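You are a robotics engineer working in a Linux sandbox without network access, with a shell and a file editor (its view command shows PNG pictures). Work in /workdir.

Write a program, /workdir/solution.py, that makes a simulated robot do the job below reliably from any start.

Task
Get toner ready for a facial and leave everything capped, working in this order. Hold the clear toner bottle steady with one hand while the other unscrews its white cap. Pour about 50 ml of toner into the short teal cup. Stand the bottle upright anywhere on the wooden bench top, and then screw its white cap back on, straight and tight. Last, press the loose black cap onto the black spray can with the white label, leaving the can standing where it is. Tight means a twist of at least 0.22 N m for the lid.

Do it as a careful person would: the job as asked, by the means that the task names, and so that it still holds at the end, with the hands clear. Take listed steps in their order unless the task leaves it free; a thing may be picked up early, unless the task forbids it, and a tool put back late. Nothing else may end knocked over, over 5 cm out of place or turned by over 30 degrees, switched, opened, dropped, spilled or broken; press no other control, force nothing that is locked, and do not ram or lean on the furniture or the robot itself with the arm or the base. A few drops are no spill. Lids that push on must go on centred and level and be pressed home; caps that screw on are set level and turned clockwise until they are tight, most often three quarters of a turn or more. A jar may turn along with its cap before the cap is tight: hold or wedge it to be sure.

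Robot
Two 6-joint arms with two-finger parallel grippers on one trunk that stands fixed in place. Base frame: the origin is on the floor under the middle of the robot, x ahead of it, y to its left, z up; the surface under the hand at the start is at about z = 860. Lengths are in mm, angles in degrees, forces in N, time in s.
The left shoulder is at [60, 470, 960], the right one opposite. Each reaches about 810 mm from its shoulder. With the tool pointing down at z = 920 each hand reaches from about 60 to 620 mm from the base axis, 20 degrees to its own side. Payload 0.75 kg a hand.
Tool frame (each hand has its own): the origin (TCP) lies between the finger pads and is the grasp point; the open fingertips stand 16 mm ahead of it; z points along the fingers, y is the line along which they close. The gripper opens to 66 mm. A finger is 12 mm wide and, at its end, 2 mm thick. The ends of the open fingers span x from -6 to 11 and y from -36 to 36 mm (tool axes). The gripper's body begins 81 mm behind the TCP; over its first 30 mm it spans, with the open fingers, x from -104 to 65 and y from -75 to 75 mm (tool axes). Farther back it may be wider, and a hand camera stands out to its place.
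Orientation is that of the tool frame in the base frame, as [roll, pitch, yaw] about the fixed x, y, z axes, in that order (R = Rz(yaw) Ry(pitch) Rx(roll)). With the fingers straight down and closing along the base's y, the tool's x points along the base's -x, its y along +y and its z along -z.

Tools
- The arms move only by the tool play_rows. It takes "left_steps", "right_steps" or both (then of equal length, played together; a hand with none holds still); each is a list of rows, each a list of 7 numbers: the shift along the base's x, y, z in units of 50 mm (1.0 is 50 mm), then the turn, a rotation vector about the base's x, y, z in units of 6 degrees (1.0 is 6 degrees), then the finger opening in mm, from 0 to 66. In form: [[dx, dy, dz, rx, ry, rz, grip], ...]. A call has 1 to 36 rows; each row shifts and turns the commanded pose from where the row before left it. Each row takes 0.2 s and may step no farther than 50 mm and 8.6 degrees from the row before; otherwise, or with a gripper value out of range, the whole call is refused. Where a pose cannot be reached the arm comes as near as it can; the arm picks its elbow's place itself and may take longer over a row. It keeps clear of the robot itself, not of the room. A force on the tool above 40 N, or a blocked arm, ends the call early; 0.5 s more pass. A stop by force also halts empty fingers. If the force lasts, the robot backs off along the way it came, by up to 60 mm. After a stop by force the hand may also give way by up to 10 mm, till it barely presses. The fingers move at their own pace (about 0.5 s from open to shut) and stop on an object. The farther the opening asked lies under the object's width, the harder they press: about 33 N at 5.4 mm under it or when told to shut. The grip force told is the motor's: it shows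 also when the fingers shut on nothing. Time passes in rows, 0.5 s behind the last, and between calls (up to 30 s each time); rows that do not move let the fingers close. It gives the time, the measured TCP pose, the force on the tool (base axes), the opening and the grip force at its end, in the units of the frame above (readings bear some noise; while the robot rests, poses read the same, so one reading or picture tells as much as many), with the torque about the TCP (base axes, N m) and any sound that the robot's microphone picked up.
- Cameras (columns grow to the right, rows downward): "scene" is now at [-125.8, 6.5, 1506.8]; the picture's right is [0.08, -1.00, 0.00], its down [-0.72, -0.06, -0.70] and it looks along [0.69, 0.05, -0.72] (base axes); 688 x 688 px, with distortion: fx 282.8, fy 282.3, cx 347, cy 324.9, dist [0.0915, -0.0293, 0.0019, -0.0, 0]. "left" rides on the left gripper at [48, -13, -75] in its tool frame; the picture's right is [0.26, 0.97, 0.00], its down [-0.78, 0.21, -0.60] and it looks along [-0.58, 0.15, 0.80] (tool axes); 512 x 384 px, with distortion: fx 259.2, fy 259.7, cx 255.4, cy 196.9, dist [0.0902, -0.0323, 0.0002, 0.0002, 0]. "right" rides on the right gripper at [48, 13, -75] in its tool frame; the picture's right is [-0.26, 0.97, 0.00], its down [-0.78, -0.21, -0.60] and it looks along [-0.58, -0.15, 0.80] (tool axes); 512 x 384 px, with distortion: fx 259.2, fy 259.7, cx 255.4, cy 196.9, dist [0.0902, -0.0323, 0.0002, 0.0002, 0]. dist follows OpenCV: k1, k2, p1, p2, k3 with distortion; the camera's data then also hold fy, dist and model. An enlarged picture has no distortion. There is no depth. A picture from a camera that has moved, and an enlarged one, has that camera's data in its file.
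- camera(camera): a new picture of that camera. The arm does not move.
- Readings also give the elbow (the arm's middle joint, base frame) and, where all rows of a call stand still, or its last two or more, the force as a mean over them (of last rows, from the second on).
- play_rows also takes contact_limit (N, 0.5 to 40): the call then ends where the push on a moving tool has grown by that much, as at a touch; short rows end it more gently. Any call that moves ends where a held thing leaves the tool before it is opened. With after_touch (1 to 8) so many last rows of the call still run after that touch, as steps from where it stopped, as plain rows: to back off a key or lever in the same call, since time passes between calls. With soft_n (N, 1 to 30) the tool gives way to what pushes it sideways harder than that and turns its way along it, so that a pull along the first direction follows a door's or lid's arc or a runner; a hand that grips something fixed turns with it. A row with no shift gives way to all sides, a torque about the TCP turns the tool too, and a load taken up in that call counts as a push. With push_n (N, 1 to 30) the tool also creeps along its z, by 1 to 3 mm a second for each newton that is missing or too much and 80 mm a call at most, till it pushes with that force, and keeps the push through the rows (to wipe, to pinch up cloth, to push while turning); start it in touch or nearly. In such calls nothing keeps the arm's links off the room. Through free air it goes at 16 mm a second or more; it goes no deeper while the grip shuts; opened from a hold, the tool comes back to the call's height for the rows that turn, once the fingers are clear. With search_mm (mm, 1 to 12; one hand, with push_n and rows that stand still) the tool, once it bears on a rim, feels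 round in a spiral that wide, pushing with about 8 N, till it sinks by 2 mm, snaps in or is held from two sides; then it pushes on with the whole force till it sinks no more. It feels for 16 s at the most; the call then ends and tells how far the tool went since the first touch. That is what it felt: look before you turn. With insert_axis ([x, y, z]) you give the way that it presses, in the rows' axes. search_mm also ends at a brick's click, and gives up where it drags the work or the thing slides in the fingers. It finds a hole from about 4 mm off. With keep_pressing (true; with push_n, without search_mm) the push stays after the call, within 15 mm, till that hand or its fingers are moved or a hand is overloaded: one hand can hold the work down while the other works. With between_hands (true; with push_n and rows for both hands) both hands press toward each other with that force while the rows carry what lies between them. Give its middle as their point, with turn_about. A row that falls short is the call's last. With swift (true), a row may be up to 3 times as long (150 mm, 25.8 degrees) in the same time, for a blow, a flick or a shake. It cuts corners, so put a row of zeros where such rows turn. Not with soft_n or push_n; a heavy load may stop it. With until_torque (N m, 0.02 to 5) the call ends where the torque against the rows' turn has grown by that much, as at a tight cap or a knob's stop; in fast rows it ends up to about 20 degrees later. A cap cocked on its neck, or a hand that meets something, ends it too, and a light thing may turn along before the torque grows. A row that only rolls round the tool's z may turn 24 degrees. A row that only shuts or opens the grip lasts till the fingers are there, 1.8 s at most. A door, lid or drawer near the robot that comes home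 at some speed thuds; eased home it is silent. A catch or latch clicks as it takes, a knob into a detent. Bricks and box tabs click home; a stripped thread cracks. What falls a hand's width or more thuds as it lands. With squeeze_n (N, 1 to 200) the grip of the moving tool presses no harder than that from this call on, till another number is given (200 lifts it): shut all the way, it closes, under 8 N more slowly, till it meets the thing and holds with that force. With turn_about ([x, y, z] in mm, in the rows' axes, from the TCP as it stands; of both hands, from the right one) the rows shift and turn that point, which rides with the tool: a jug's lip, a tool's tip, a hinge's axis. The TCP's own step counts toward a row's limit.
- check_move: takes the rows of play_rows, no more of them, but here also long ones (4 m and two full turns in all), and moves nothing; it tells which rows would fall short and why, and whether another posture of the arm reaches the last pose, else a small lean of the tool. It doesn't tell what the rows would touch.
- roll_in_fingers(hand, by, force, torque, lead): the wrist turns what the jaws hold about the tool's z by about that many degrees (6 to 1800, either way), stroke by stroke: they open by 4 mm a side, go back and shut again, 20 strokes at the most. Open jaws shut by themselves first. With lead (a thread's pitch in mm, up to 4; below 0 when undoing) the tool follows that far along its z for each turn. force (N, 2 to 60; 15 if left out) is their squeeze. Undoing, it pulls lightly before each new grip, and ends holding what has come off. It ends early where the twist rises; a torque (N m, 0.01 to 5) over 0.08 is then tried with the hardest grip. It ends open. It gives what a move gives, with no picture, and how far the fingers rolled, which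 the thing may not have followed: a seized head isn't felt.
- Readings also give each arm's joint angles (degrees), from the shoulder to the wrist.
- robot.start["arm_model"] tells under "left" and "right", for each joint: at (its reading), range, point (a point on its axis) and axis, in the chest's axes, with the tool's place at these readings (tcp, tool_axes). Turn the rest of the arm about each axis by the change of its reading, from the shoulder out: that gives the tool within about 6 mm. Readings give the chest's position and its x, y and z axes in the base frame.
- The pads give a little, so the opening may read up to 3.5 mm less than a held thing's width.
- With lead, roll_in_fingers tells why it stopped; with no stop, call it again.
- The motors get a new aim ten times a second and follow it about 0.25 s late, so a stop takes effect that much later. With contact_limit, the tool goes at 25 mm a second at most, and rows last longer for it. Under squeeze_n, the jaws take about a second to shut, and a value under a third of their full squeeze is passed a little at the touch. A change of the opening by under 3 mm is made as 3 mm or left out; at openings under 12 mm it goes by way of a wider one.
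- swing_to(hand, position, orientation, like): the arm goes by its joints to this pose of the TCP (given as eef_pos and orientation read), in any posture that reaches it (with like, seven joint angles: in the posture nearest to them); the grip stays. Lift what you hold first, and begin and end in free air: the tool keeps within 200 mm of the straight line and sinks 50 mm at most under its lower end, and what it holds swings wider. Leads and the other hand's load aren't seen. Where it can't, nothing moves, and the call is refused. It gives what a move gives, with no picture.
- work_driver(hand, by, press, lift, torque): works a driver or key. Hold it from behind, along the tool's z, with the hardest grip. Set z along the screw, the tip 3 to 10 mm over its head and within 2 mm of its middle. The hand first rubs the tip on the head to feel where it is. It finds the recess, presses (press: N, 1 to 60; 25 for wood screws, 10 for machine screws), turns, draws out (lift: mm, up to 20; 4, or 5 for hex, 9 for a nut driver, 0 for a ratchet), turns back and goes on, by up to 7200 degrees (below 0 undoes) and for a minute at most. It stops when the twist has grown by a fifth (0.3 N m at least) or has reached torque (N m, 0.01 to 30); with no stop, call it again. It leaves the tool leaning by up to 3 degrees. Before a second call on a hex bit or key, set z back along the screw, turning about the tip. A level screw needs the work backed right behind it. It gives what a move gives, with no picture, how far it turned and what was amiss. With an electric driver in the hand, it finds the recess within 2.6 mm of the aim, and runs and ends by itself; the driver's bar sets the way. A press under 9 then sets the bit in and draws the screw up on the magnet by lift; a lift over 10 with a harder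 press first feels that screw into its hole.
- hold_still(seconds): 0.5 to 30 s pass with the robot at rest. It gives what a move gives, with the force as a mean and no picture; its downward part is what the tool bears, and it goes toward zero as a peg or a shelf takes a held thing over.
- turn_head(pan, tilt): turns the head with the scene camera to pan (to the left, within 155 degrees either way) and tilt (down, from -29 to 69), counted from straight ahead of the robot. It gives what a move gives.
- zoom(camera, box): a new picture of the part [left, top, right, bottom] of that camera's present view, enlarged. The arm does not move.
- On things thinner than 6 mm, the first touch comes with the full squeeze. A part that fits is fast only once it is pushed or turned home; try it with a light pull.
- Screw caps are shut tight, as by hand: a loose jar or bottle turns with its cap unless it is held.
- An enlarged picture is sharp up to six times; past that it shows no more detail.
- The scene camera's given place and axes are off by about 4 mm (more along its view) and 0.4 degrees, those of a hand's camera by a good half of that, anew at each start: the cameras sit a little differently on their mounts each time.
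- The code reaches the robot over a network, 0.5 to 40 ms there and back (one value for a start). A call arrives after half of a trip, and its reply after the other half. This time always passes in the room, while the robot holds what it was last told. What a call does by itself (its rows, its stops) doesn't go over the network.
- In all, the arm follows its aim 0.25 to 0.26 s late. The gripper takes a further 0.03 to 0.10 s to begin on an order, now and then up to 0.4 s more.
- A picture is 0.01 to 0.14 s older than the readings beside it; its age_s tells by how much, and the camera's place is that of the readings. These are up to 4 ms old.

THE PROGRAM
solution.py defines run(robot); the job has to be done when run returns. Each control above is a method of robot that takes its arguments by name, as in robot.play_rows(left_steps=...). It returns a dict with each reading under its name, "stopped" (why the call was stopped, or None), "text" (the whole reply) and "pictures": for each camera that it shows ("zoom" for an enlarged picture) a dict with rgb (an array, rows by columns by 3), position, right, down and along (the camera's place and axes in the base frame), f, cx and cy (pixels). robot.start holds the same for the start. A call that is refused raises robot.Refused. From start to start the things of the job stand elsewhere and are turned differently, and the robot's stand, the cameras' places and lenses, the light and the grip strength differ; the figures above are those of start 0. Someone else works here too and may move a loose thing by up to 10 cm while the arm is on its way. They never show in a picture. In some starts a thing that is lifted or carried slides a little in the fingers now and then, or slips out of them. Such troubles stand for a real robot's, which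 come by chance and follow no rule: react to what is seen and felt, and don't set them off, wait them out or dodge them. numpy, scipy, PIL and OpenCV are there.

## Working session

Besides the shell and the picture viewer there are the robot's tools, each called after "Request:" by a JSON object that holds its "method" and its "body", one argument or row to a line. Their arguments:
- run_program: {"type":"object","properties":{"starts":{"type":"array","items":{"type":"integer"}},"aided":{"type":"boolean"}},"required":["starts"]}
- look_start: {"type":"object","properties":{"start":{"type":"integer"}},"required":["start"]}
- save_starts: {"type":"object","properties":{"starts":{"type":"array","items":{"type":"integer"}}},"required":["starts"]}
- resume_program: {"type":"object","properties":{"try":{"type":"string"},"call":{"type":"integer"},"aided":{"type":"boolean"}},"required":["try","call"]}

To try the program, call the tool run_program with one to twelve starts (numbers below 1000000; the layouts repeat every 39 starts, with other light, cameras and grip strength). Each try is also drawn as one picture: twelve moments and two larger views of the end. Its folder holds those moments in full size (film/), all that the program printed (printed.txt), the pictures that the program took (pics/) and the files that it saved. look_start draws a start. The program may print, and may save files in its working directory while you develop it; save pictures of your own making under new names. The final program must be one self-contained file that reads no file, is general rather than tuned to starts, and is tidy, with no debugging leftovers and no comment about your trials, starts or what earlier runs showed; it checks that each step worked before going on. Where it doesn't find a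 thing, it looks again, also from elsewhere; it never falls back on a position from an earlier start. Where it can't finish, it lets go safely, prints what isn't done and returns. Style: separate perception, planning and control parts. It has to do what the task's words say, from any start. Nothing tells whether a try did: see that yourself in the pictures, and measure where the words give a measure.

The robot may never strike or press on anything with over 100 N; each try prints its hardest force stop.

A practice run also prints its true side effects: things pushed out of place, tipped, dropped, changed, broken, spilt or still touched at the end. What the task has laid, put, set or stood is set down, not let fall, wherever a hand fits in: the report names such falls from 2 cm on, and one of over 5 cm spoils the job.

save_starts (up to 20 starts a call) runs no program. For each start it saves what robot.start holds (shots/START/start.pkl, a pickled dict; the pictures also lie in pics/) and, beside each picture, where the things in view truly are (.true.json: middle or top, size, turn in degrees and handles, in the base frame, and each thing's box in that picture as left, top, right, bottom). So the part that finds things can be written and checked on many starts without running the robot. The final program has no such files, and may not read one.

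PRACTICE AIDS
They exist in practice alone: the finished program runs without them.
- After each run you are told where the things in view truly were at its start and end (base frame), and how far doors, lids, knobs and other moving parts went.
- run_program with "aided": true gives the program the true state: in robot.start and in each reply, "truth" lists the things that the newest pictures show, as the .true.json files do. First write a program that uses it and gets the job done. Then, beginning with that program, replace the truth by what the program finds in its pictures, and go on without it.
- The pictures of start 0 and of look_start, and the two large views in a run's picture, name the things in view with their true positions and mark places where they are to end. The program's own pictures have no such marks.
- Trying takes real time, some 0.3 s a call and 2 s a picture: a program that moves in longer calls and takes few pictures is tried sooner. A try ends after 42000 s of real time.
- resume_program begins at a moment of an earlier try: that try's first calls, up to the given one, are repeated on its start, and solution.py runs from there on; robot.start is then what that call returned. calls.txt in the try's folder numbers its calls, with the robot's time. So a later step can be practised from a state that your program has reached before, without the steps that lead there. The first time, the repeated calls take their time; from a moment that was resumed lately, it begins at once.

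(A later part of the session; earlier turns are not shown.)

```bash
cd /workdir/dev; cat src/c_shapes.py src/d_find.py src/d_world.py
```

```text
# ======================================================================================
# Perception: the things of the job as turned shapes, fitted to their outlines in pictures
# ======================================================================================

# How the inner side of an edge differs from the outer one, as weights on log red, green and blue.
PALE, DARK, TEAL, COOL = (-0.3, 0, 1.3), (-0.6, -0.4, 0), (-1.0, 0.5, 0.5), (-1.5, 0, 1.5)

# Log colours of surfaces, counted from that of the bench.
WHITE, CLEAR, GREEN_BLUE = (-0.16, -0.26, 0.28), (-0.19, -0.26, -0.05), (-0.79, -0.21, -0.4)
GLOSSY_BLACK, MATT_BLACK = (-0.17, -0.28, -1.1), (-0.07, -0.15, -1.1)

Band = namedtuple("Band", "low high colour")
Side = namedtuple("Side", "low high look")
Ring = namedtuple("Ring", "radius height facing look")


class Shape:
    """A turned shape: its profile (height, radius), its bands of colour and the edges that it shows.

    A Side is the silhouette between two heights. A Ring is a circular edge whose outer side lies
    `facing` (1: beyond a top face, -1: below a bottom face, 0: outward from a flat ring).
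    """

    def __init__(self, name, profile, bands, edges):
        self.name = name
        self.heights, self.radii = np.array(profile, float).T
        self.height, self.radius = self.heights[-1], self.radii.max()
        self.bands, self.edges = bands, edges
        self.skin = self.wall(np.linspace(0, self.height, 2 + int(self.height / 12)), np.arange(0, 360, 30))

    def radius_at(self, z):
        return np.interp(z, self.heights, self.radii)

    def wall(self, heights, bearings):
        z, angle = (a.ravel() for a in np.meshgrid(heights, np.radians(bearings)))
        return np.c_[self.radius_at(z) * np.cos(angle), self.radius_at(z) * np.sin(angle), z]

    def distance(self, points):
        """Roughly how far points (in the shape's frame) lie outside it."""
        z = points[..., 2]
        return box_distance(np.stack([np.hypot(points[..., 0], points[..., 1]) - self.radius_at(z),
                                      np.maximum(-z, z - self.height)], -1))

    def outline(self, eye):
        """Edge points seen from `eye` (all in the shape's frame), their tangents, outward ways and looks."""
        bearing, distance = np.arctan2(eye[1], eye[0]), np.hypot(eye[0], eye[1]) + 1e-6
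        rows = []
        for edge in self.edges:
            if isinstance(edge, Side):
                z = np.tile(np.arange(edge.low, edge.high + 0.1, 1.5), 2)
                r = self.radius_at(z)
                slope = self.radius_at(z + 0.5) - self.radius_at(z - 0.5)
                cosine = (r + slope * (eye[2] - z)) / distance
                angle = bearing + np.arccos(np.clip(cosine, -1, 1)) * np.repeat([1, -1], len(z) // 2)
                radial = np.c_[np.cos(angle), np.sin(angle), 0 * z]
                tangent, outward, keep = radial * slope[:, None] + UP, radial - slope[:, None] * UP, np.abs(cosine) < 0.95
            else:
                angle = np.linspace(0, 2 * np.pi, int(max(16, 3.5 * edge.radius)), endpoint=False)
                r, z = np.full_like(angle, edge.radius), np.full_like(angle, edge.height)
                radial = np.c_[np.cos(angle), np.sin(angle), 0 * z]
                wall_seen = distance * np.cos(angle - bearing) > edge.radius
                face_seen = (eye[2] - edge.height) * edge.facing > 0
                keep = (wall_seen != face_seen) | (edge.facing == 0)
                tangent, outward = np.cross(UP, radial), radial + edge.facing * UP
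            points = radial * r[:, None] + z[:, None] * UP
            rows.append(np.c_[points, tangent, outward, np.tile(edge.look, (len(z), 1))][keep])
        rows = np.concatenate(rows)
        rows = rows[self.distance(sight_lines(rows[:, :3], eye)).min(1) > -0.7]
        return rows[:, :3], rows[:, 3:6], rows[:, 6:9], rows[:, 9:]


def sight_lines(points, eye):
    """Points along the way from each point toward the eye."""
    way = eye - points
    length = np.linalg.norm(way, axis=-1, keepdims=True)
    return points[:, None] + (way / length * np.minimum(length - 25, 450))[:, None] * np.linspace(0.075, 1, 56)[:, None] ** 2


BOTTLE_BODY = [(0, 22.0), (3, 25.0), (88, 25.0), (95, 23.6), (104, 19.5), (113, 14.5), (118, 12.7)]
BOTTLE_BANDS = [Band(4, 14, CLEAR), Band(35, 65, WHITE), Band(88, 110, CLEAR)]
BOTTLE_EDGES = [Side(6, 78, COOL), Ring(22.7, 0.5, -1, COOL)]
COLLAR_SEAT, LID_SEAT, MOUTH = 119.3, 123.0, 138.0
COLLAR_EDGES = [Ring(14.9, COLLAR_SEAT + 2, 1, PALE), Ring(14.9, COLLAR_SEAT, -1, PALE)]

BOTTLE = Shape("toner bottle", BOTTLE_BODY + [(LID_SEAT - 0.1, 12.7), (LID_SEAT, 14.9), (141, 14.9)],
               BOTTLE_BANDS + [Band(126, 140, WHITE)], BOTTLE_EDGES + [Side(125, 139, PALE), Ring(14.9, 141, 1, PALE)])
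OPEN_BOTTLE = Shape("open bottle", BOTTLE_BODY + [(121, 11.0), (MOUTH, 11.0)], BOTTLE_BANDS, BOTTLE_EDGES + COLLAR_EDGES)
COLLAR = Shape("bottle's collar", [(0, 14.9), (2, 14.9)], [], [Ring(14.9, 2, 1, PALE), Ring(14.9, 0, -1, PALE)])
LID = Shape("white cap", [(0, 14.9), (18, 14.9)], [Band(3, 17, WHITE)],
            [Side(2, 16, PALE), Ring(14.9, 18, 1, PALE), Ring(14.9, 0, -1, PALE)])
CAN = Shape("spray can", [(0, 19.5), (2, 21.9), (83, 21.9), (90, 19.8), (98, 15.5), (104, 11.2), (108, 10.5),
                          (108.1, 5.6), (122, 5.6)],
            [Band(25, 70, WHITE), Band(86, 102, GLOSSY_BLACK), Band(112, 121, WHITE)],
            [Side(82, 102, DARK), Side(20, 78, COOL), Side(3, 12, DARK), Side(110, 120.5, PALE),
             Ring(5.6, 122, 1, PALE), Ring(20.0, 0.3, -1, DARK)])
CAP = Shape("black cap", [(0, 21.9), (49, 21.9)], [Band(4, 22, MATT_BLACK), Band(28, 48, MATT_BLACK)],
            [Side(2, 47, DARK), Ring(21.9, 49, 1, DARK), Ring(21.9, 0, -1, DARK)])
CUP = Shape("teal cup", [(0, 29.4), (69.3, 35.8)], [Band(6, 30, GREEN_BLUE), Band(40, 66, GREEN_BLUE)],
            [Side(3, 67, TEAL), Ring(35.8, 69.3, 1, TEAL), Ring(29.4, 0, -1, TEAL)])

CUP_FLOOR = 4.5

# support: the part of the visible outline that has an edge; share: the part of the outline that is visible
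Fit = namedtuple("Fit", "pose support share")


class EdgeFinder:
    """Looks for a shape's edges in one view. `hidden` tells which points in space are inside other things."""

    def __init__(self, view, hidden=None):
        self.view, self.hidden = view, hidden
        self.log = np.log(blur(view.rgb.astype(np.float32), 1.0) + 12)

    def search(self, shape, pose, reach):
        """Edge points (shape's frame), picture normals, pixels found, weights, and pixels per mm."""
        view = self.view
        points, tangents, outward, looks = shape.outline(pose.inverse().apply(view.pose.p))
        world = pose.apply(points)
        pixels = view.project(world)
        scale = view.focal[0] / np.linalg.norm(world - view.pose.p, axis=1)
        keep = view.inside(pixels, 6)
        if self.hidden is not None:
            keep &= ~self.hidden(sight_lines(world, view.pose.p)).any(1)
        if not keep.any():
            return None
        points, tangents, outward, looks, world, pixels, scale = (
            a[keep] for a in (points, tangents, outward, looks, world, pixels, scale))
        along = unit(view.project(world + 0.1 * tangents @ pose.R.T) - pixels)
        normals = along[:, ::-1] * [1, -1]
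        normals *= np.sign(((view.project(world + 0.1 * outward @ pose.R.T) - pixels) * normals).sum(1))[:, None]
        count = int(np.ceil(max(reach * np.median(scale), 2.5) * 2))
        offsets = np.arange(-count - 3, count + 4) / 2
        strip = 0
        for aside in (-1.5, 0, 1.5):
            grid = (pixels[:, None] + aside * along[:, None] + offsets[:, None] * normals[:, None]).astype(np.float32)
            strip = strip + cv2.remap(self.log, grid[..., 0], grid[..., 1], cv2.INTER_LINEAR, borderMode=cv2.BORDER_REPLICATE)
        signal = np.einsum("nkc,nc->nk", strip / 3, looks)
        contrast = signal[:, :-6] - signal[:, 6:]
        offsets = offsets[3:-3]
        best = np.argmax(contrast * (1 - 0.4 * (offsets / offsets[-1]) ** 2), axis=1)
        peak = contrast[np.arange(len(best)), best]
        near = (np.abs(offsets - offsets[best, None]) <= 2) * np.maximum(contrast - 0.6 * peak[:, None], 0) + 1e-9
        found = pixels + normals * ((near * offsets).sum(1) / near.sum(1))[:, None]
        return points, normals, found, np.clip((peak - 0.05) / 0.12, 0, 1), scale


STANDING = (30, 30, 1e-3, 1e-3, 1e-3)
LOOSE = (15, 15, 15, 8, 8)


def fit_shape(shape, guess, finders, spread=STANDING, reaches=(6, 3, 1.5, 1), carriers=None):
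    """The pose near `guess` at which the shape's edges fit the pictures.

    `spread` is how far shift and tilt may be from the guess. With `carriers` (a tool pose for each
    picture) the shape rides in the hand, and the poses are in the tool's frame.
    """
    spread, pivot = np.array(spread, float), np.array([0, 0, shape.height / 2])
    carriers = carriers or [Pose(np.zeros(3), np.eye(3))] * len(finders)

    def placed(x):
        return guess @ Pose(np.zeros(3), np.eye(3)).turned(turn([x[3], x[4], 0]), pivot).shifted(x[:3])

    def misfit(x):
        return np.concatenate([((finder.view.project((carrier @ placed(x)).apply(points)) - found) * normals).sum(1) / scale
                               for finder, carrier, (points, normals, found, _, scale) in edges])

    x = np.zeros(5)
    for reach in reaches:
        edges = [(finder, carrier, finder.search(shape, carrier @ placed(x), reach)) for finder, carrier in zip(finders, carriers)]
        edges = [edge for edge in edges if edge[2] is not None]
        if not edges:
            return Fit(guess, 0.0, 0.0)
        strength = np.concatenate([edge[2][3] for edge in edges])
        noise = np.concatenate([0.6 + 1.5 / edge[2][4] for edge in edges])
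        for width in (reach, reach / 2, reach / 3):
            weight = np.sqrt(strength / (1 + (misfit(x) / (width * noise)) ** 2) ** 2) / noise
            x = least_squares(lambda x: np.r_[misfit(x) * weight, x / spread], x, x_scale=spread, max_nfev=3).x
    whole = sum(len(shape.outline((carrier @ placed(x)).inverse().apply(finder.view.pose.p))[0]) for finder, carrier, _ in edges)
    return Fit(placed(x), np.mean(strength * (np.abs(misfit(x)) < 0.7 * noise)), len(strength) / whole)


def colour_match(shape, view, colour, attitude, places):
    """For each place, how well the picture's colours suit the shape standing or lying there."""
    eye = attitude.shifted(places.mean(0)).inverse().apply(view.pose.p)
    rim, _, outward, _ = shape.outline(eye)
    beside = (rim + 5 * unit(outward))[::max(1, len(rim) // 24)]
    total = 0
    for band in shape.bands:
        spread = np.array([0.08, 0.14, 0.25]) + 0.17 * np.abs(band.colour)
        likeness = np.exp(-0.5 * (((colour - band.colour) / spread) ** 2).sum(-1)).astype(np.float32)
        face = shape.wall(np.linspace(band.low, band.high, 3), heading(eye) + np.array([-45, -15, 15, 45]))
        if band.high > shape.height - 4 and eye[2] > shape.height:
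            face = np.r_[face, shape.wall([shape.height], np.arange(0, 360, 45)) * [0.7, 0.7, 1]]
        around = beside[np.abs(beside[:, 2] - np.clip(beside[:, 2], band.low, band.high)) < 12]
        for points, weight in ((face, 1.0), (around, -0.6)):
            if len(points):
                total = total + weight * view.sample(places[:, None] + attitude.apply(points), likeness)[0].mean(1)
    return total / len(shape.bands)


def search_shape(shape, view, centre, radius, hidden=None, attitudes=(standing((0, 0)),)):
    """The best fit of a shape on the bench within `radius` of `centre`, or None if it isn't seen there."""
    colour = log_colour(view.rgb)
    wood = wood_colour(colour)
    if wood is None:
        return None
    colour -= wood
    x, y = np.meshgrid(*[np.arange(-radius, radius + 1, 4.0)] * 2)
    places = np.c_[x.ravel() + centre[0], y.ravel() + centre[1], 0 * x.ravel()]
    peaks = []
    for attitude in attitudes:
        match = colour_match(shape, view, colour, attitude, places).reshape(x.shape)
        for k in np.flatnonzero((match == ndimage.maximum_filter(match, 7)) & (match > 0.3)):
            peaks.append((match.flat[k], attitude, places[k]))
    finder, best, best_worth = EdgeFinder(view, hidden), None, 0.0
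    for _, attitude, place in sorted(peaks, key=lambda peak: -peak[0])[:6]:
        spread = STANDING if abs(attitude.axis[2]) > 0.9 else LOOSE
        fit = fit_shape(shape, attitude.shifted(place), [finder], spread, reaches=(12, 6, 3, 1.5, 1))
        if fit.support > 0.64 and fit.share > 0.45:
            match = colour_match(shape, view, colour, fit.pose, np.zeros((1, 3)))[0]
            if match > 0.35 and match * fit.support > best_worth:
                best, best_worth = fit, match * fit.support
    return best


class Clutter:
    """Where things of unknown shape may be: the space that no view has seen through to bare wood."""

    CORNER, CELL, CELLS = np.array([200.0, -440.0, BENCH_Z + 5]), 8.0, (72, 145, 20)

    def __init__(self, views):
        self.points = self.CORNER + self.CELL * np.moveaxis(np.indices(self.CELLS), 0, -1)
        flat = self.points.reshape(self.CELLS[0], -1, 3)
        solid = np.ones(flat.shape[:2], bool)
        for view in views:
            wood, inside = view.sample(flat, cv2.erode(wood_mask(view.rgb).astype(np.uint8), square(3)) * np.uint8(255))
            rays = unit(flat - view.pose.p)
            solid &= ~((wood > 200) & inside & (rays[..., 2] < -0.35) & (rays @ view.pose.axis > 0.5))
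        self.solid = solid.reshape(self.CELLS)
        self.front = self.points[np.argmax(self.solid[:, :, 0].mean(1) < 0.5), 0, 0, 0]
        self.solid[self.points[..., 0] < self.front + 30] = False
        self.field = None

    def settle(self, known):
        """Takes out the known things (shape: pose) and what rests on nothing, and measures distances."""
        for shape, pose in known.items():
            self.solid[np.linalg.norm((self.points - pose.p)[..., :2], axis=-1) < shape.radius + 16] = False
        labels, _ = ndimage.label(self.solid)
        ground = cv2.morphologyEx(self.solid[:, :, 0].astype(np.uint8), cv2.MORPH_OPEN, square(2)) > 0
        self.solid &= np.isin(labels, labels[:, :, 0][ground])
        self.field = self.CELL * ndimage.distance_transform_edt(np.pad(~self.solid, ((0, 0), (0, 0), (0, 14)), constant_values=True))

    def distance(self, points):
        cells = (points.reshape(-1, 3) - self.CORNER).T / self.CELL
        return ndimage.map_coordinates(self.field, cells, order=1, mode="nearest").reshape(points.shape[:-1])


def cup_inner_radius(height):
    return 27.0 + 0.095 * (height - CUP_FLOOR)


def cup_volume(level):
    """Millilitres in the cup at a level above the bench."""
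    low, high = cup_inner_radius(CUP_FLOOR), cup_inner_radius(level)
    return max(0.0, np.pi * (level - CUP_FLOOR) * (low * low + low * high + high * high) / 3000)


def far_wall(cup, eye, levels):
    """Points on the cup's inner wall across from the eye, a row for each level, and which show over the rim."""
    eye = cup.inverse().apply(eye)
    z, angle = np.meshgrid(levels, np.radians(heading(-eye) + np.linspace(-50, 50, 41)), indexing="ij")
    points = np.stack([cup_inner_radius(z) * np.cos(angle), cup_inner_radius(z) * np.sin(angle), z], -1)
    at_rim = meet_level(eye, points - eye, CUP.height)
    return cup.apply(points), np.hypot(at_rim[..., 0], at_rim[..., 1]) < cup_inner_radius(CUP.height) - 1.2


def read_level(view, cup):
    """The level at which the teal inner wall gives way to grey liquid, and the contrast of that edge."""
    levels = np.arange(0, 62, 0.1)
    points, shown = far_wall(cup, view.pose.p, levels)
    redness = view.sample(points, log_colour(view.rgb)[..., 0])[0]
    contrast = [np.median(step[ok]) if ok.sum() > 8 else 0.0 for step, ok in zip(redness[:-14] - redness[14:], shown)]
    best = int(np.argmax(contrast))
    return levels[best + 7], contrast[best]


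# ======================================================================================
# Perception: what is where
# ======================================================================================

# A held thing: its shape, and its pose in the tool's frame.
Load = namedtuple("Load", "shape grip")


def box_skin(box):
    lines = [np.linspace(low, high, 2 + int((high - low) / 19)) for low, high in box]
    points = np.stack(np.meshgrid(*lines), -1).reshape(-1, 3)
    return points[np.isclose(points[..., None], box).any((1, 2))]


class Body:
    """The room that an arm takes up at given joints."""

    # Finger rail, motor, bracket and camera, in the tool's frame.
    BOXES = np.array([(-28, 28, -76, 76, -98, -72), (-38, 32, -27, 27, -140, -75), (-112, -35, -25, 25, -140, -95),
                      (30, 65, -25, 25, -92, -70)], float).reshape(-1, 3, 2)
    SKIN = np.concatenate([box_skin(box) for box in BOXES])

    def __init__(self, arm, q, width, load=None):
        self.tool, self.width, self.load = arm.true_pose(q), width, load
        _, elbow, wrist = arm.chain(q + arm.error[:6])
        self.links = [(arm.shoulder, elbow, 45.0), (elbow, wrist, 40.0), (wrist, self.tool.apply([0, 0, -150]), 38.0)]

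    @staticmethod
    def finger_size(back):
        """Half the breadth, and the thickness, of a finger this far behind its tip."""
        return 8.5 + 0.3 * back, 3.0 + 0.34 * back

    def balls(self):
        """Middles and radii of balls that cover hand and arm, without the fingers."""
        middles = [self.tool.apply(self.SKIN)] + [np.linspace(a, b, 9) for a, b, _ in self.links]
        return np.concatenate(middles), np.r_[np.zeros(len(self.SKIN)), np.repeat([r for _, _, r in self.links], 9)]

    def finger_points(self):
        back, across, outer, side = (a.ravel() for a in np.meshgrid([0, 15, 32, 50, 70], [-1, 0, 1], [0, 1], [-1, 1]))
        breadth, thickness = self.finger_size(back)
        return self.tool.apply(np.c_[2 + across * breadth, side * (self.width / 2 + outer * thickness), 16 - back])

    def load_points(self):
        return (self.tool @ self.load.grip).apply(self.load.shape.skin) if self.load else np.empty((0, 3))

    def distance(self, points, ignored=()):
        local = self.tool.inverse().apply(points)
        back, aside = 16 - local[..., 2], np.abs(local[..., 1]) - self.width / 2
        breadth, thickness = self.finger_size(np.clip(back, 0, 88))
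        parts = [box_distance(np.stack([np.abs(local[..., 0] - 2) - breadth, np.maximum(-aside, aside - thickness),
                                        np.maximum(-back, back - 88)], -1))]
        parts += [box_distance(np.maximum(box[:, 0] - local, local - box[:, 1])) for box in self.BOXES]
        for a, b, radius in self.links:
            along = np.clip((points - a) @ (b - a) / ((b - a) @ (b - a)), 0, 1)
            parts.append(np.linalg.norm(points - a - along[..., None] * (b - a), axis=-1) - radius)
        if self.load and self.load.shape not in ignored:
            parts.append(self.load.shape.distance(self.load.grip.inverse().apply(local)))
        return np.min(parts, 0)


class World:
    """What is known of the things on the bench and in the hands."""

    def __init__(self, rig):
        self.rig = rig
        self.places = {}
        self.loads = dict.fromkeys(HANDS)
        self.clutter = None

    def body(self, hand):
        return Body(self.rig.arms[hand], self.rig.joints(hand), self.rig.width(hand), self.loads[hand])

    def held_pose(self, hand):
        return self.rig.pose(hand) @ self.loads[hand].grip

    def distance(self, points, ignored=()):
        """How far points are from the known things on the bench."""
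        return np.min([np.full(points.shape[:-1], 1e3)] + [shape.distance(place.inverse().apply(points))
                                                          for shape, place in self.places.items() if shape not in ignored], 0)

    def hider(self, ignored=(), bodies=None):
        """A test for points that lie inside the arms or the known things."""
        bodies = [self.body(hand) for hand in HANDS] if bodies is None else bodies
        return lambda points: np.min([self.distance(points, ignored)] + [body.distance(points, ignored) for body in bodies], 0) < 1


def visible_share(shape, pose, view, hidden):
    points = pose.apply(shape.outline(pose.inverse().apply(view.pose.p))[0])[::3]
    return np.mean(view.inside(view.project(points), 6) & ~hidden(sight_lines(points, view.pose.p)).any(1))


class Eyes:
    """Takes pictures, without moving the arms, and keeps the world up to date."""

    TILES = [(x, y) for x in (340, 560) for y in (-260, 0, 260, 480)]
    SLIDE = (2.5, 0.7, 6, 1, 5)  # a held thing hardly shifts or tips toward a finger

    def __init__(self, rig, world):
        self.rig, self.world = rig, world

    def tiles(self):
        return [self.rig.zoom("scene", on_bench(tile), 150) for tile in self.TILES]

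    def close_up(self, camera, shape, pose):
        return self.rig.zoom(camera, pose.apply([0, 0, shape.height / 2]), np.hypot(shape.height / 2, shape.radius) + 14)

    def look(self, shape, guess, cameras=("scene",), spread=STANDING, within=()):
        """The shape's pose near a guess, by the first camera that shows it; None if none does."""
        hidden = self.world.hider((shape, *within))
        for camera in cameras:
            if visible_share(shape, guess, self.rig.lens(camera), hidden) > 0.3:
                finder = EdgeFinder(self.close_up(camera, shape, guess), hidden)
                fit = fit_shape(shape, guess, [finder], spread, reaches=(8, 4, 2, 1))
                if fit.support > 0.6 and fit.share > 0.25:
                    return fit.pose
        return None

    def search(self, shape, views, centres, radius, attitudes=(standing((0, 0)),)):
        """The likeliest pose of a shape in these views, or None."""
        hidden = self.world.hider((shape,))
        fits = [search_shape(shape, view, centre, radius, hidden, attitudes) for view, centre in zip(views, centres)]
        fits = [fit for fit in fits if fit and self.world.distance(fit.pose.apply([0, 0, shape.height / 2]), (shape,)) > 8]
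        return max(fits, key=lambda fit: fit.support * min(fit.share, 0.7)).pose if fits else None

    def search_around(self, shape, point, camera="scene", **options):
        return self.search(shape, [self.rig.zoom(camera, on_bench(point, shape.height / 2), 190)], [point], 140, **options)

    def doubtful(self):
        """The things on the bench that are in plain view of the scene camera, but not where they were."""
        if not self.world.places:
            return []
        middles = np.array([place.apply([0, 0, shape.height / 2]) for shape, place in self.world.places.items()])
        centre = (middles.min(0) + middles.max(0)) / 2
        view = self.rig.zoom("scene", centre, np.linalg.norm(middles - centre, axis=1).max() + 90)
        shapes = []
        for shape, place in self.world.places.items():
            hidden = self.world.hider((shape,))
            if visible_share(shape, place, view, hidden) > 0.45:
                fit = fit_shape(shape, place, [EdgeFinder(view, hidden)], reaches=(5, 2.5, 1.5))
                if fit.support < 0.6 or np.linalg.norm(fit.pose.p - place.p) > 5:
                    shapes.append(shape)
        return shapes

    def check_grip(self, hand, cameras=("scene",)):
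        """Measures anew how the held thing sits in the fingers; tells whether it was seen."""
        shape, grip = self.world.loads[hand]
        tool, hidden = self.rig.pose(hand), self.world.hider((shape,))
        finders = [EdgeFinder(self.close_up(camera, shape, tool @ grip), hidden) for camera in cameras
                   if visible_share(shape, tool @ grip, self.rig.lens(camera), hidden) > 0.2]
        fit = fit_shape(shape, grip, finders, self.SLIDE, (10, 5, 2.5, 1.5, 1), [tool] * len(finders))
        if fit.support > 0.5:
            self.world.loads[hand] = Load(shape, fit.pose)
        return fit.support > 0.5

    def volume(self, camera, cup):
        """Millilitres in the cup (0 if no liquid shows) and its pose in this view; None if it has gone."""
        view = self.close_up(camera, CUP, cup)
        fit = fit_shape(CUP, cup, [EdgeFinder(view, self.world.hider((CUP,)))], (8, 8, 3, 0.3, 0.3))
        if fit.support < 0.5:
            return None
        level, contrast = read_level(view, fit.pose)
        return cup_volume(level) if contrast > 0.17 else 0.0, fit.pose
```

```bash
cd /workdir/dev; cat src/e_plan.py src/f_rig.py
```

```text
# ======================================================================================
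# Planning: grasps, spots, ways and the pour, by reach and clearance
# ======================================================================================

# How a thing is taken: TCP height, run-in along the fingers, opening before, and opening read when held.
Grasp = namedtuple("Grasp", "height run_in opening width")
GRASPS = {BOTTLE: Grasp(66, 80, OPEN, 47.5), OPEN_BOTTLE: Grasp(66, 80, OPEN, 47.5),
          LID: Grasp(20.5, 45, 46, 28.2), CAP: Grasp(34, 70, OPEN, 41.9)}
HOLD_PITCH = 10        # low enough for the other hand to turn above the bottle
LIFT = 30              # things are lifted straight by this much before they are carried
CAP_HOVER, CAP_REST = 134.0, 91.5
LEAST_CLEARANCE, AMPLE_CLEARANCE = 6.0, 30.0

# The joints at which a straight approach begins, and the tool pose at which it ends.
Approach = namedtuple("Approach", "joints tool")


def grasp_pose(shape, place, azimuth, pitch):
    return Pose(place.apply([0, 0, GRASPS[shape].height]), tool_axes(azimuth, pitch))


def backed(tool, distance):
    return tool.shifted(-distance * tool.axis)


def nominal_load(shape, pitch):
    return Load(shape, grasp_pose(shape, standing((0, 0)), 0, pitch).inverse() @ standing((0, 0)))


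def holding(load, xy, height, azimuth):
    """The tool pose, pointing along `azimuth`, at which a held thing is upright at this place."""
    hand = load.grip.inverse()
    return standing(xy, height, azimuth - hand.azimuth) @ hand


def strain(q):
    """How awkward a posture is: wrist nearly straight, arm nearly stretched, or a joint near its end."""
    return 0.5 * (max(0, 28 - abs(q[4])) + max(0, 35 - q[2]) + max(0, abs(q[3]) - 115) + max(0, abs(q[5]) - 145))


def best_of(options, judge):
    """The best plan among options (cost, arguments...). `judge` gives (clearance, further cost, plan) or None."""
    best, best_worth = None, -np.inf
    for cost, *arguments in sorted(options, key=lambda option: option[0]):
        if AMPLE_CLEARANCE - cost <= best_worth:
            break
        verdict = judge(*arguments)
        if verdict and verdict[0] >= LEAST_CLEARANCE:
            worth = min(verdict[0], AMPLE_CLEARANCE) - cost - verdict[1]
            if worth > best_worth:
                best, best_worth = verdict[2], worth
    return best


class Pour(namedtuple("Pour", "cup azimuth side heights joints")):
    """The bottle tips about the level line along `azimuth`, to one `side`, with its lip over the cup."""

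    TILTS = (35, 50, 65, 80, 95, 110)

    def tool(self, load, tilt, height=None):
        height = np.interp(tilt, self.TILTS, self.heights) if height is None else height
        along = about_z(self.azimuth)[:, 0]
        forward = self.side * np.cross(along, UP)
        lip = self.cup.p - 8 * forward + height * UP
        upright = holding(load, lip - 11 * forward, height - MOUTH, self.azimuth)
        return upright.turned(turn(self.side * tilt * along), lip)


class Planner:
    def __init__(self, rig, world):
        self.rig, self.world, self.arms = rig, world, rig.arms

    # ---- checks

    def radial(self, hand, point):
        return heading(point[:2] - self.arms[hand].shoulder[:2])

    def reach(self, hand, point):
        return np.linalg.norm(point[:2] - self.arms[hand].shoulder[:2])

    def clearance(self, bodies, ignored=(), others=(), aloft=False):
        """The least gap between an arm in these states and the bench, things, clutter and other arms."""
        middles, radii = (np.concatenate(part) for part in zip(*[body.balls() for body in bodies]))
        ends = np.concatenate([np.r_[body.finger_points(), body.load_points()] for body in bodies])
        floor = (middles[:, 2] - radii).min() + 8 if not aloft else min((middles[:, 2] - radii).min(), ends[:, 2].min()) + 5
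        points, radii = np.r_[middles, ends], np.r_[radii, np.zeros(len(ends))]
        gaps = [self.world.distance(points, ignored), self.world.clutter.distance(points) + 6]
        gaps += [other.distance(points) for other in others]
        return min(floor - BENCH_Z, (np.min(gaps, 0) - radii).min())

    def path(self, hand, poses, bend=0):
        """Joints along straight moves through these poses, with the wrist well bent (to one side, if given)."""
        arm, paths = self.arms[hand], []
        line = [pose for a, b in zip(poses, poses[1:]) for pose in a.line_to(b, 30, 10)]
        for first in arm.postures(poses[0]):
            rest = arm.trace(line, first, jump=25) if first[4] * bend >= 0 else None
            if rest is not None and min(abs(q[4]) for q in [first, *rest]) > 11 and np.abs([first, *rest]).max() < 168:
                paths.append([first, *rest])
        return min(paths, key=lambda path: abs(path[0][3]) + abs(path[0][5]), default=None)

    def assess(self, hand, poses, width, load=None, bend=0, ignored=(), others=()):
        """Clearance, strain and joints of straight moves through these poses; None if they can't be made."""
        path = self.path(hand, poses, bend)
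        if path is None:
            return None
        bodies = [Body(self.arms[hand], q, width, load) for q in path]
        return self.clearance(bodies, ignored, others), max(map(strain, path)), path

    def bend(self, hand):
        return np.sign(self.rig.joints(hand)[4])

    # ---- ways through free air

    def raised(self, hand, q, level):
        """Joints in the same posture with the TCP at least `level` above the bench."""
        arm = self.arms[hand]
        pose = arm.true_pose(q)
        rise = BENCH_Z + level - pose.p[2]
        if rise <= 0:
            return q
        higher = arm.solve(pose.shifted(rise * UP), q)
        if higher is not None and higher[4] * np.sign(q[4]) > 14 and np.abs(higher - q).max() < 50:
            return higher
        return q - np.degrees(rise / max(self.reach(hand, pose.p), 300)) * np.eye(6)[1]

    def route(self, hand, goal):
        """Four joint readings from here to `goal`: up, across and down, no higher than needed."""
        arm, start, load = self.arms[hand], self.rig.joints(hand), self.world.loads[hand]
        others = [self.world.body(OTHER[hand])]

        def bodies(path):
            return [Body(arm, q, self.rig.width(hand), load) for q in path]

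        def gap(path):
            return self.clearance(bodies(path), (), others, aloft=True)

        for wish in (25, 12):
            first, last = min(wish, gap([start]) - 4), min(wish, gap([goal]) - 4)
            across = 60 if start[4] * goal[4] < 0 else wish
            for level in range(40, 441, 40):
                way = [start, self.raised(hand, start, level), self.raised(hand, goal, level), goal]
                legs = [[a, *joint_line(a, b, 2.5)] for a, b in zip(way, way[1:])]
                if gap(legs[1]) < across or gap(legs[0]) < first or gap(legs[2]) < last:
                    continue
                if load is None or max(angle_between((body.tool @ load.grip).axis, UP) for body in bodies(legs[1])) < 45 \
                        or load.shape is not OPEN_BOTTLE:
                    return way
        raise Trouble(f"there is no clear way for the {hand} hand")

    # ---- taking and setting down

    def taking(self, hand, shape, place, azimuth, pitch, bend=0, others=()):
        tool, grasp = grasp_pose(shape, place, azimuth, pitch), GRASPS[shape]
        verdict = self.assess(hand, [backed(tool, grasp.run_in), tool, tool.shifted(LIFT * UP)], grasp.opening,
                              None, bend, (shape,), others)
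        return verdict and (*verdict[:2], Approach(verdict[2][0], tool))

    def setting(self, hand, load, xy, azimuth, bend, others=()):
        tool, grasp = holding(load, xy, 0, azimuth), GRASPS[load.shape]
        down = self.assess(hand, [tool.shifted(LIFT * UP), tool], grasp.opening, load, bend, (load.shape,), others)
        away = down and self.assess(hand, [tool, backed(tool, grasp.run_in)], grasp.opening, None, bend, (load.shape,), others)
        return away and (min(down[0], away[0]), max(down[1], away[1]), Approach(down[2][0], tool))

    def take(self, hand, shape, pitches, bend=0):
        """How to take a standing thing; the first of the pitches is preferred."""
        place = self.world.places[shape]
        others = [self.world.body(OTHER[hand])]
        return best_of([(0.1 * abs(aside) + 0.6 * abs(pitch - pitches[0]), self.radial(hand, place.p) + aside, pitch)
                        for aside in range(-80, 81, 10) for pitch in pitches],
                       lambda azimuth, pitch: self.taking(hand, shape, place, azimuth, pitch, bend, others))

    def spots(self, room):
        """Points of the bench top with this much free room around them."""
        x, y = np.meshgrid(np.arange(self.world.clutter.front + 60, 600, 20), np.arange(-380, 400, 20))
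        points = np.c_[x.ravel(), y.ravel(), np.full(x.size, BENCH_Z + 10)]
        return points[np.minimum(self.world.distance(points), self.world.clutter.distance(points)) > room]

    def put_aside(self, hand):
        """Where and how to set the held thing down, near by and out of the way."""
        load, here = self.world.loads[hand], self.rig.pose(hand)
        others, bend = [self.world.body(OTHER[hand])], self.bend(hand)
        spots = self.spots(load.shape.radius + 30)
        crowding = np.maximum(0, 110 - np.minimum(self.world.distance(spots), others[0].distance(spots + 50 * UP)))
        return best_of([(0.03 * np.linalg.norm((spot - here.p)[:2]) + 0.3 * crowd + 0.05 * max(0, self.reach(hand, spot) - 450)
                         + 0.1 * abs(aside), spot, self.radial(hand, spot) + aside)
                        for spot, crowd in zip(spots, crowding) for aside in (-40, -20, 0, 20, 40)],
                       lambda spot, azimuth: self.setting(hand, load, spot, azimuth, bend, others))

    # ---- the bottle

    def turning(self, xy, holder):
        """How the right hand comes down on the bottle's neck, wound up for a stroke, while `holder` has the bottle."""
        tool = Pose(on_bench(xy, LID_SEAT + GRASPS[LID].height), tool_axes(self.radial("right", xy) - 75, 90))
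        verdict = self.assess("right", [backed(tool, GRASPS[LID].run_in), tool], GRASPS[LID].opening,
                              ignored=(BOTTLE, OPEN_BOTTLE), others=[holder])
        return verdict and (*verdict[:2], Approach(verdict[2][0], tool))

    def work_spot(self):
        """Where and how to stand the held bottle so that the right hand can work on its cap, in plain view."""
        load, bend, scene = self.world.loads["left"], self.bend("left"), self.rig.lens("scene")
        spots = self.spots(load.shape.radius + 25)
        spots = spots[[330 < self.reach("right", spot) < 560 for spot in spots]]
        crowding = np.maximum(0, 90 - self.world.distance(spots))

        def judge(spot, azimuth):
            setting = self.setting("left", load, spot, azimuth, bend)
            hold = setting and self.taking("left", load.shape, standing(spot), azimuth, HOLD_PITCH, -1)
            if not hold or min(setting[0], hold[0]) < LEAST_CLEARANCE:
                return None
            holder = Body(self.arms["left"], self.arms["left"].solve(hold[2].tool, hold[2].joints), GRASPS[BOTTLE].width)
            turning = self.turning(spot, holder)
            seen = visible_share(COLLAR, standing(spot, COLLAR_SEAT), scene, self.world.hider(bodies=[holder]))
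            return turning and (min(setting[0], hold[0], turning[0] + 15),
                                max(setting[1], hold[1]) + turning[1] + 60 * (1 - seen) + self.hindrance(spot), setting[2])

        return best_of([(0.04 * abs(self.reach("right", spot) - 480) + 0.03 * max(0, self.reach("left", spot) - 600)
                         + 0.2 * crowd + 0.1 * abs(aside), spot, self.radial("left", spot) + aside)
                        for spot, crowd in zip(spots, crowding) for aside in range(-45, 46, 15)], judge)

    def hindrance(self, spot):
        """How much a bottle at this spot would be in the right hand's way to the can and its cap."""
        cost = 0.0
        for shape in {CAN, CAP} & set(self.world.places):
            place = self.world.places[shape].p
            behind, aside, _ = (place - spot) @ about_z(self.radial("right", place))
            cost += 0.2 * max(0, 100 - abs(aside)) * (0 < behind < 170)
        return cost

    def lid_azimuth(self, xy):
        """How to turn the hand with the white cap over the neck so that the scene camera sees cap and collar."""
        load, scene, holder = self.world.loads["right"], self.rig.lens("scene"), self.world.body("left")

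        def judge(azimuth):
            tool = holding(load, xy, MOUTH + 3, azimuth)
            verdict = self.assess("right", [tool.shifted(LIFT * UP), tool], GRASPS[LID].width, bend=self.bend("right"))
            if verdict is None:
                return None
            hidden = self.world.hider((OPEN_BOTTLE,), [holder, Body(self.arms["right"], verdict[2][-1], GRASPS[LID].width)])
            seen = visible_share(LID, tool @ load.grip, scene, hidden) + visible_share(COLLAR, standing(xy, COLLAR_SEAT), scene, hidden)
            return AMPLE_CLEARANCE, 40 * (2 - seen), Approach(verdict[2][0], tool)

        return best_of([(0.05 * abs(wound - 80), self.radial("right", xy) + wound) for wound in range(-60, 141, 10)], judge)

    # ---- the pour

    def pour(self):
        load, cup, bend = self.world.loads["left"], self.world.places[CUP], self.bend("left")
        skin = np.r_[Body.SKIN, load.grip.apply(load.shape.skin)]

        def lip_height(plan, tilt):
            lowest = plan.tool(load, tilt, 92).apply(skin)
            for rise in range(0, 120, 5):
                points = lowest + rise * UP
                if points[:, 2].min() > BENCH_Z + 16 and CUP.distance(points - cup.p).min() > 13:
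                    break
            return 92 + rise

        def judge(azimuth, side, extra):
            plan = Pour(cup, azimuth, side, None, None)
            plan = plan._replace(heights=[lip_height(plan, tilt) + extra for tilt in Pour.TILTS])
            verdict = self.assess("left", [plan.tool(load, tilt) for tilt in Pour.TILTS], GRASPS[BOTTLE].width, load, bend, (CUP,))
            return verdict and (*verdict[:2], plan._replace(joints=verdict[2]))

        return best_of([(0.08 * abs(aside) + 8 * (side < 0) + 0.5 * extra, self.radial("left", cup.p) + aside, side, extra)
                        for aside in range(-90, 91, 10) for side in (1, -1) for extra in (0, 20, 45)], judge)

    def viewpoint(self, hand, target, elevations, points, others):
        """Joints at which a hand's camera sees these points, from near the first of the elevations."""
        arm, lens = self.arms[hand], self.rig.lens(hand)
        mount = self.rig.pose(hand).inverse() @ lens.pose
        rays = lens.rays([(lens.centre[0], row) for row in (90, 190, 270)]) @ lens.pose.R

        def judge(elevation, distance, azimuth, ray, spin):
            sight = tool_axes(azimuth, elevation, spin)
            camera = Pose(target - distance * sight[:, 2], sight @ turn_between(mount.R @ ray, UP) @ mount.R)
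            q = arm.solve(camera @ mount.inverse(), np.zeros(6), margin=8)
            if q is None or abs(q[4]) < 14:
                return None
            body = Body(arm, q, OPEN)
            seen = 1 - self.world.hider((CUP,), [body, *others])(sight_lines(points, camera.p)).any(1).mean()
            return seen > 0.6 and (self.clearance([body], (), others) - 25, strain(q) + 40 * (1 - seen), q)

        return best_of([(0.8 * abs(elevation - elevations[0]) + 0.02 * distance + 0.1 * abs(aside) + 0.02 * abs(spin) + k,
                         elevation, distance, self.radial(hand, target) + aside, ray, spin)
                        for elevation in elevations for distance in (260, 340, 420, 500) for aside in (-40, -20, 0, 20, 40)
                        for k, ray in enumerate(rays) for spin in (-150, -110, -60, 0, 60, 110, 150)], judge)

    def watch(self, pour):
        """Joints at which the right camera looks into the cup, past the pouring bottle."""
        cup, load = pour.cup, self.world.loads["left"]
        others = [Body(self.arms["left"], q, GRASPS[BOTTLE].width, load) for q in pour.joints[2::3]]
        inside = cup.apply(CUP.wall([CUP.height], np.arange(0, 360, 30)) * [0.8, 0.8, 1])
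        behind = (inside - cup.p) @ about_z(self.radial("right", cup.p))[:, 0]
        return self.viewpoint("right", cup.p + 45 * UP, (52, 48, 44, 40, 37), inside[behind < 8], others)

    # ---- the can

    def capping(self, hand, load, azimuth, bend, others=()):
        can = self.world.places[CAN].p
        tool = holding(load, can, CAP_REST, azimuth)
        down = self.assess(hand, [holding(load, can, CAP_HOVER + 20, azimuth), tool], OPEN, load, bend, (CAN, CAP), others)
        away = down and self.assess(hand, [tool, backed(tool, GRASPS[CAP].run_in)], OPEN, None, bend, (CAN, CAP), others)
        return away and (min(down[0], away[0]), max(down[1], away[1]), Approach(down[2][0], tool))

    def cap_over_can(self, hand):
        load, bend, others = self.world.loads[hand], self.bend(hand), [self.world.body(OTHER[hand])]
        return best_of([(0.1 * abs(aside), self.radial(hand, self.world.places[CAN].p) + aside) for aside in range(-70, 71, 10)],
                       lambda azimuth: self.capping(hand, load, azimuth, bend, others))

    def take_cap(self):
        """Which hand takes the black cap, and how, so that it can also press it onto the can."""
        cap, can = self.world.places[CAP], self.world.places[CAN]

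        def judge(hand, pitch, bend):
            def keep(verdict):
                return verdict and (*verdict[:2], verdict)

            asides, load = range(-70, 71, 10), nominal_load(CAP, pitch)
            taking = best_of([(0.1 * abs(aside), self.radial(hand, cap.p) + aside) for aside in asides],
                             lambda azimuth: keep(self.taking(hand, CAP, cap, azimuth, pitch, bend)))
            capping = taking and best_of([(0.1 * abs(aside), self.radial(hand, can.p) + aside) for aside in asides],
                                         lambda azimuth: keep(self.capping(hand, load, azimuth, bend)))
            return capping and (min(taking[0], capping[0]), max(taking[1], capping[1]), (hand, taking[2]))

        return best_of([(0.15 * abs(pitch - 60) + 0.01 * self.reach(hand, can.p), hand, pitch, bend)
                        for hand in HANDS for pitch in (75, 67, 60, 52, 45, 38, 32, 28) for bend in (1, -1)], judge)


# ======================================================================================
# Control: motions and pictures in true coordinates
# ======================================================================================

OPEN, SHUT = 66.0, 0.0
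ROW_UNITS = np.repeat([50.0, 6.0], 3)


class Rig:
    """The robot with its calibration applied."""

    def __init__(self, robot):
        self.robot = robot
        self.reading = robot.start
        self.arms = {hand: Arm(robot.start, hand) for hand in HANDS}
        self.calibration = Calibration(self.arms)
        self.opening = dict.fromkeys(HANDS, OPEN)
        self.command = {hand: self.read_pose(hand) for hand in HANDS}
        self.lenses = dict(robot.start["pictures"])

    # ---- readings

    def joints(self, hand):
        return np.array(self.reading[hand + "_joint angles"])[Arm.JOINTS]

    def fine_joints(self, hand):
        return self.arms[hand].unread(self.read_pose(hand), self.joints(hand))

    def read_pose(self, hand):
        axes = Rotation.from_euler("xyz", self.reading[hand + "_orientation"], degrees=True).as_matrix()
        return Pose(np.array(self.reading[hand + "_eef_pos"]), axes)

    def pose(self, hand):
        return self.arms[hand].correction(self.joints(hand)) @ self.read_pose(hand)

    def width(self, hand):
        return self.reading[hand + "_grip_width"]

    def force(self, hand):
        return np.array(self.reading.get(hand + "_mean force", self.reading[hand + "_contact_force"]))

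    # ---- motions

    def call(self, control, **arguments):
        self.reading = getattr(self.robot, control)(**arguments)
        return self.reading

    def play(self, hand, poses, **options):
        """Commands poses (as the robot reads them), a row each; gives why it stopped early, or None."""
        for first in range(0, len(poses), 36):
            way = [self.command[hand], *poses[first:first + 36]]
            rows = [[*(a.step_to(b) / ROW_UNITS).tolist(), self.opening[hand]] for a, b in zip(way, way[1:])]
            stopped = self.call("play_rows", **{hand + "_steps": rows}, **options)["stopped"]
            self.command[hand] = self.read_pose(hand) if stopped else way[-1]
            if stopped:
                return stopped
        return None

    def play_joints(self, hand, path, nudge=False, **options):
        """Plays a path of joint readings, each command leading its joint by the drag that it will meet."""
        arm, start = self.arms[hand], self.fine_joints(hand)
        lead, poses = arm.unread(self.command[hand], start) - start, [self.command[hand]]
        for before, q in zip([start, *path], path):
            low, high = arm.drag(q)
            if nudge:
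                lead = np.clip(lead + 0.7 * (q - before), low - 0.6, high + 0.6)
            else:
                lead = np.clip(lead + 6 * (q - before), low, high)
            poses += poses[-1].line_to(arm.read_pose(q + lead), 45, 8)
        return self.play(hand, poses[1:], **options)

    def roll(self, hand, angle, rise=0.0, rate=12.0, **options):
        """Turns the wrist alone, anticlockwise as seen from behind the hand, drawing back by `rise`."""
        count = int(np.ceil(abs(angle) / rate))
        parts = np.arange(1, count + 1) / count
        return self.play(hand, [self.command[hand] @ Pose(-rise * k * UP, about_z(-angle * k)) for k in parts], **options)

    def follow(self, hand, poses, **options):
        path = self.arms[hand].trace(poses, self.joints(hand))
        if path is None:
            raise Trouble(f"the {hand} arm cannot follow its path")
        return self.play_joints(hand, path, **options)

    def move(self, hand, goal, mm=15.0, degrees=5.0, within=None, **options):
        """Straight move at up to `mm` and `degrees` a row; with `within` the rest error is then worked off."""
        stopped = self.follow(hand, self.pose(hand).line_to(goal, mm, degrees), **options)
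        if within and not stopped:
            self.settle(hand, goal, within)
        return stopped

    def settle(self, hand, goal, within):
        """Nudges the hand till it is `within` mm of the goal sideways, and about twice that in height."""
        for _ in range(10):
            step = self.pose(hand).step_to(goal)
            if np.linalg.norm(step * [1, 1, 0.4, 0.5, 0.5, 0.5]) < within:
                return True
            path = self.arms[hand].trace([goal], self.joints(hand), jump=8)
            if path is None or self.play_joints(hand, path, nudge=True):
                break
        return False

    def swing(self, hand, q):
        pose = self.arms[hand].read_pose(q)
        self.call("swing_to", hand=hand, position=pose.p.tolist(), like=np.insert(q, 2, 0.0).tolist(),
                  orientation=Rotation.from_matrix(pose.R).as_euler("xyz", degrees=True).tolist())
        self.command[hand] = pose

    def grip(self, hand, opening, **options):
        self.opening[hand] = float(opening)
        self.play(hand, [self.command[hand]] * 3, **options)

    # ---- pictures

    def _view(self, camera, picture):
        if camera == "scene":
            return self.calibration.scene_view(picture)
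        return self.calibration.hand_view(camera, self.joints(camera), picture)

    def picture(self, camera):
        self.lenses[camera] = self.robot.camera(camera=camera)["pictures"][camera]
        return self._view(camera, self.lenses[camera])

    def lens(self, camera):
        """What the camera would see now, without taking a picture."""
        view = self._view(camera, self.lenses[camera])
        if camera == "scene":
            return view
        start = self.robot.start
        axes = Rotation.from_euler("xyz", start[camera + "_orientation"], degrees=True).as_matrix()
        mount = Pose(np.array(start[camera + "_eef_pos"]), axes).inverse() @ View(start["pictures"][camera]).given
        return view.at(self.arms[camera].camera_pose(self.joints(camera), self.read_pose(camera) @ mount))

    def zoom(self, camera, point, radius):
        """An enlarged picture of a ball in space."""
        lens = self.lens(camera)
        ring = point + radius * np.r_[lens.pose.R.T[:2], -lens.pose.R.T[:2]]
        pixels = lens.project(ring)
        half = lens.size / 2 * np.clip(np.max(np.ptp(pixels, axis=0) / lens.size), 1 / 6, 1)
        middle = np.clip((pixels.min(0) + pixels.max(0)) / 2, half, lens.size - half)
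        box = [float(v) for v in np.clip(np.r_[middle - half, middle + half], 0, np.r_[lens.size, lens.size])]
        return self._view(camera, self.robot.zoom(camera=camera, box=box)["pictures"]["zoom"])
```

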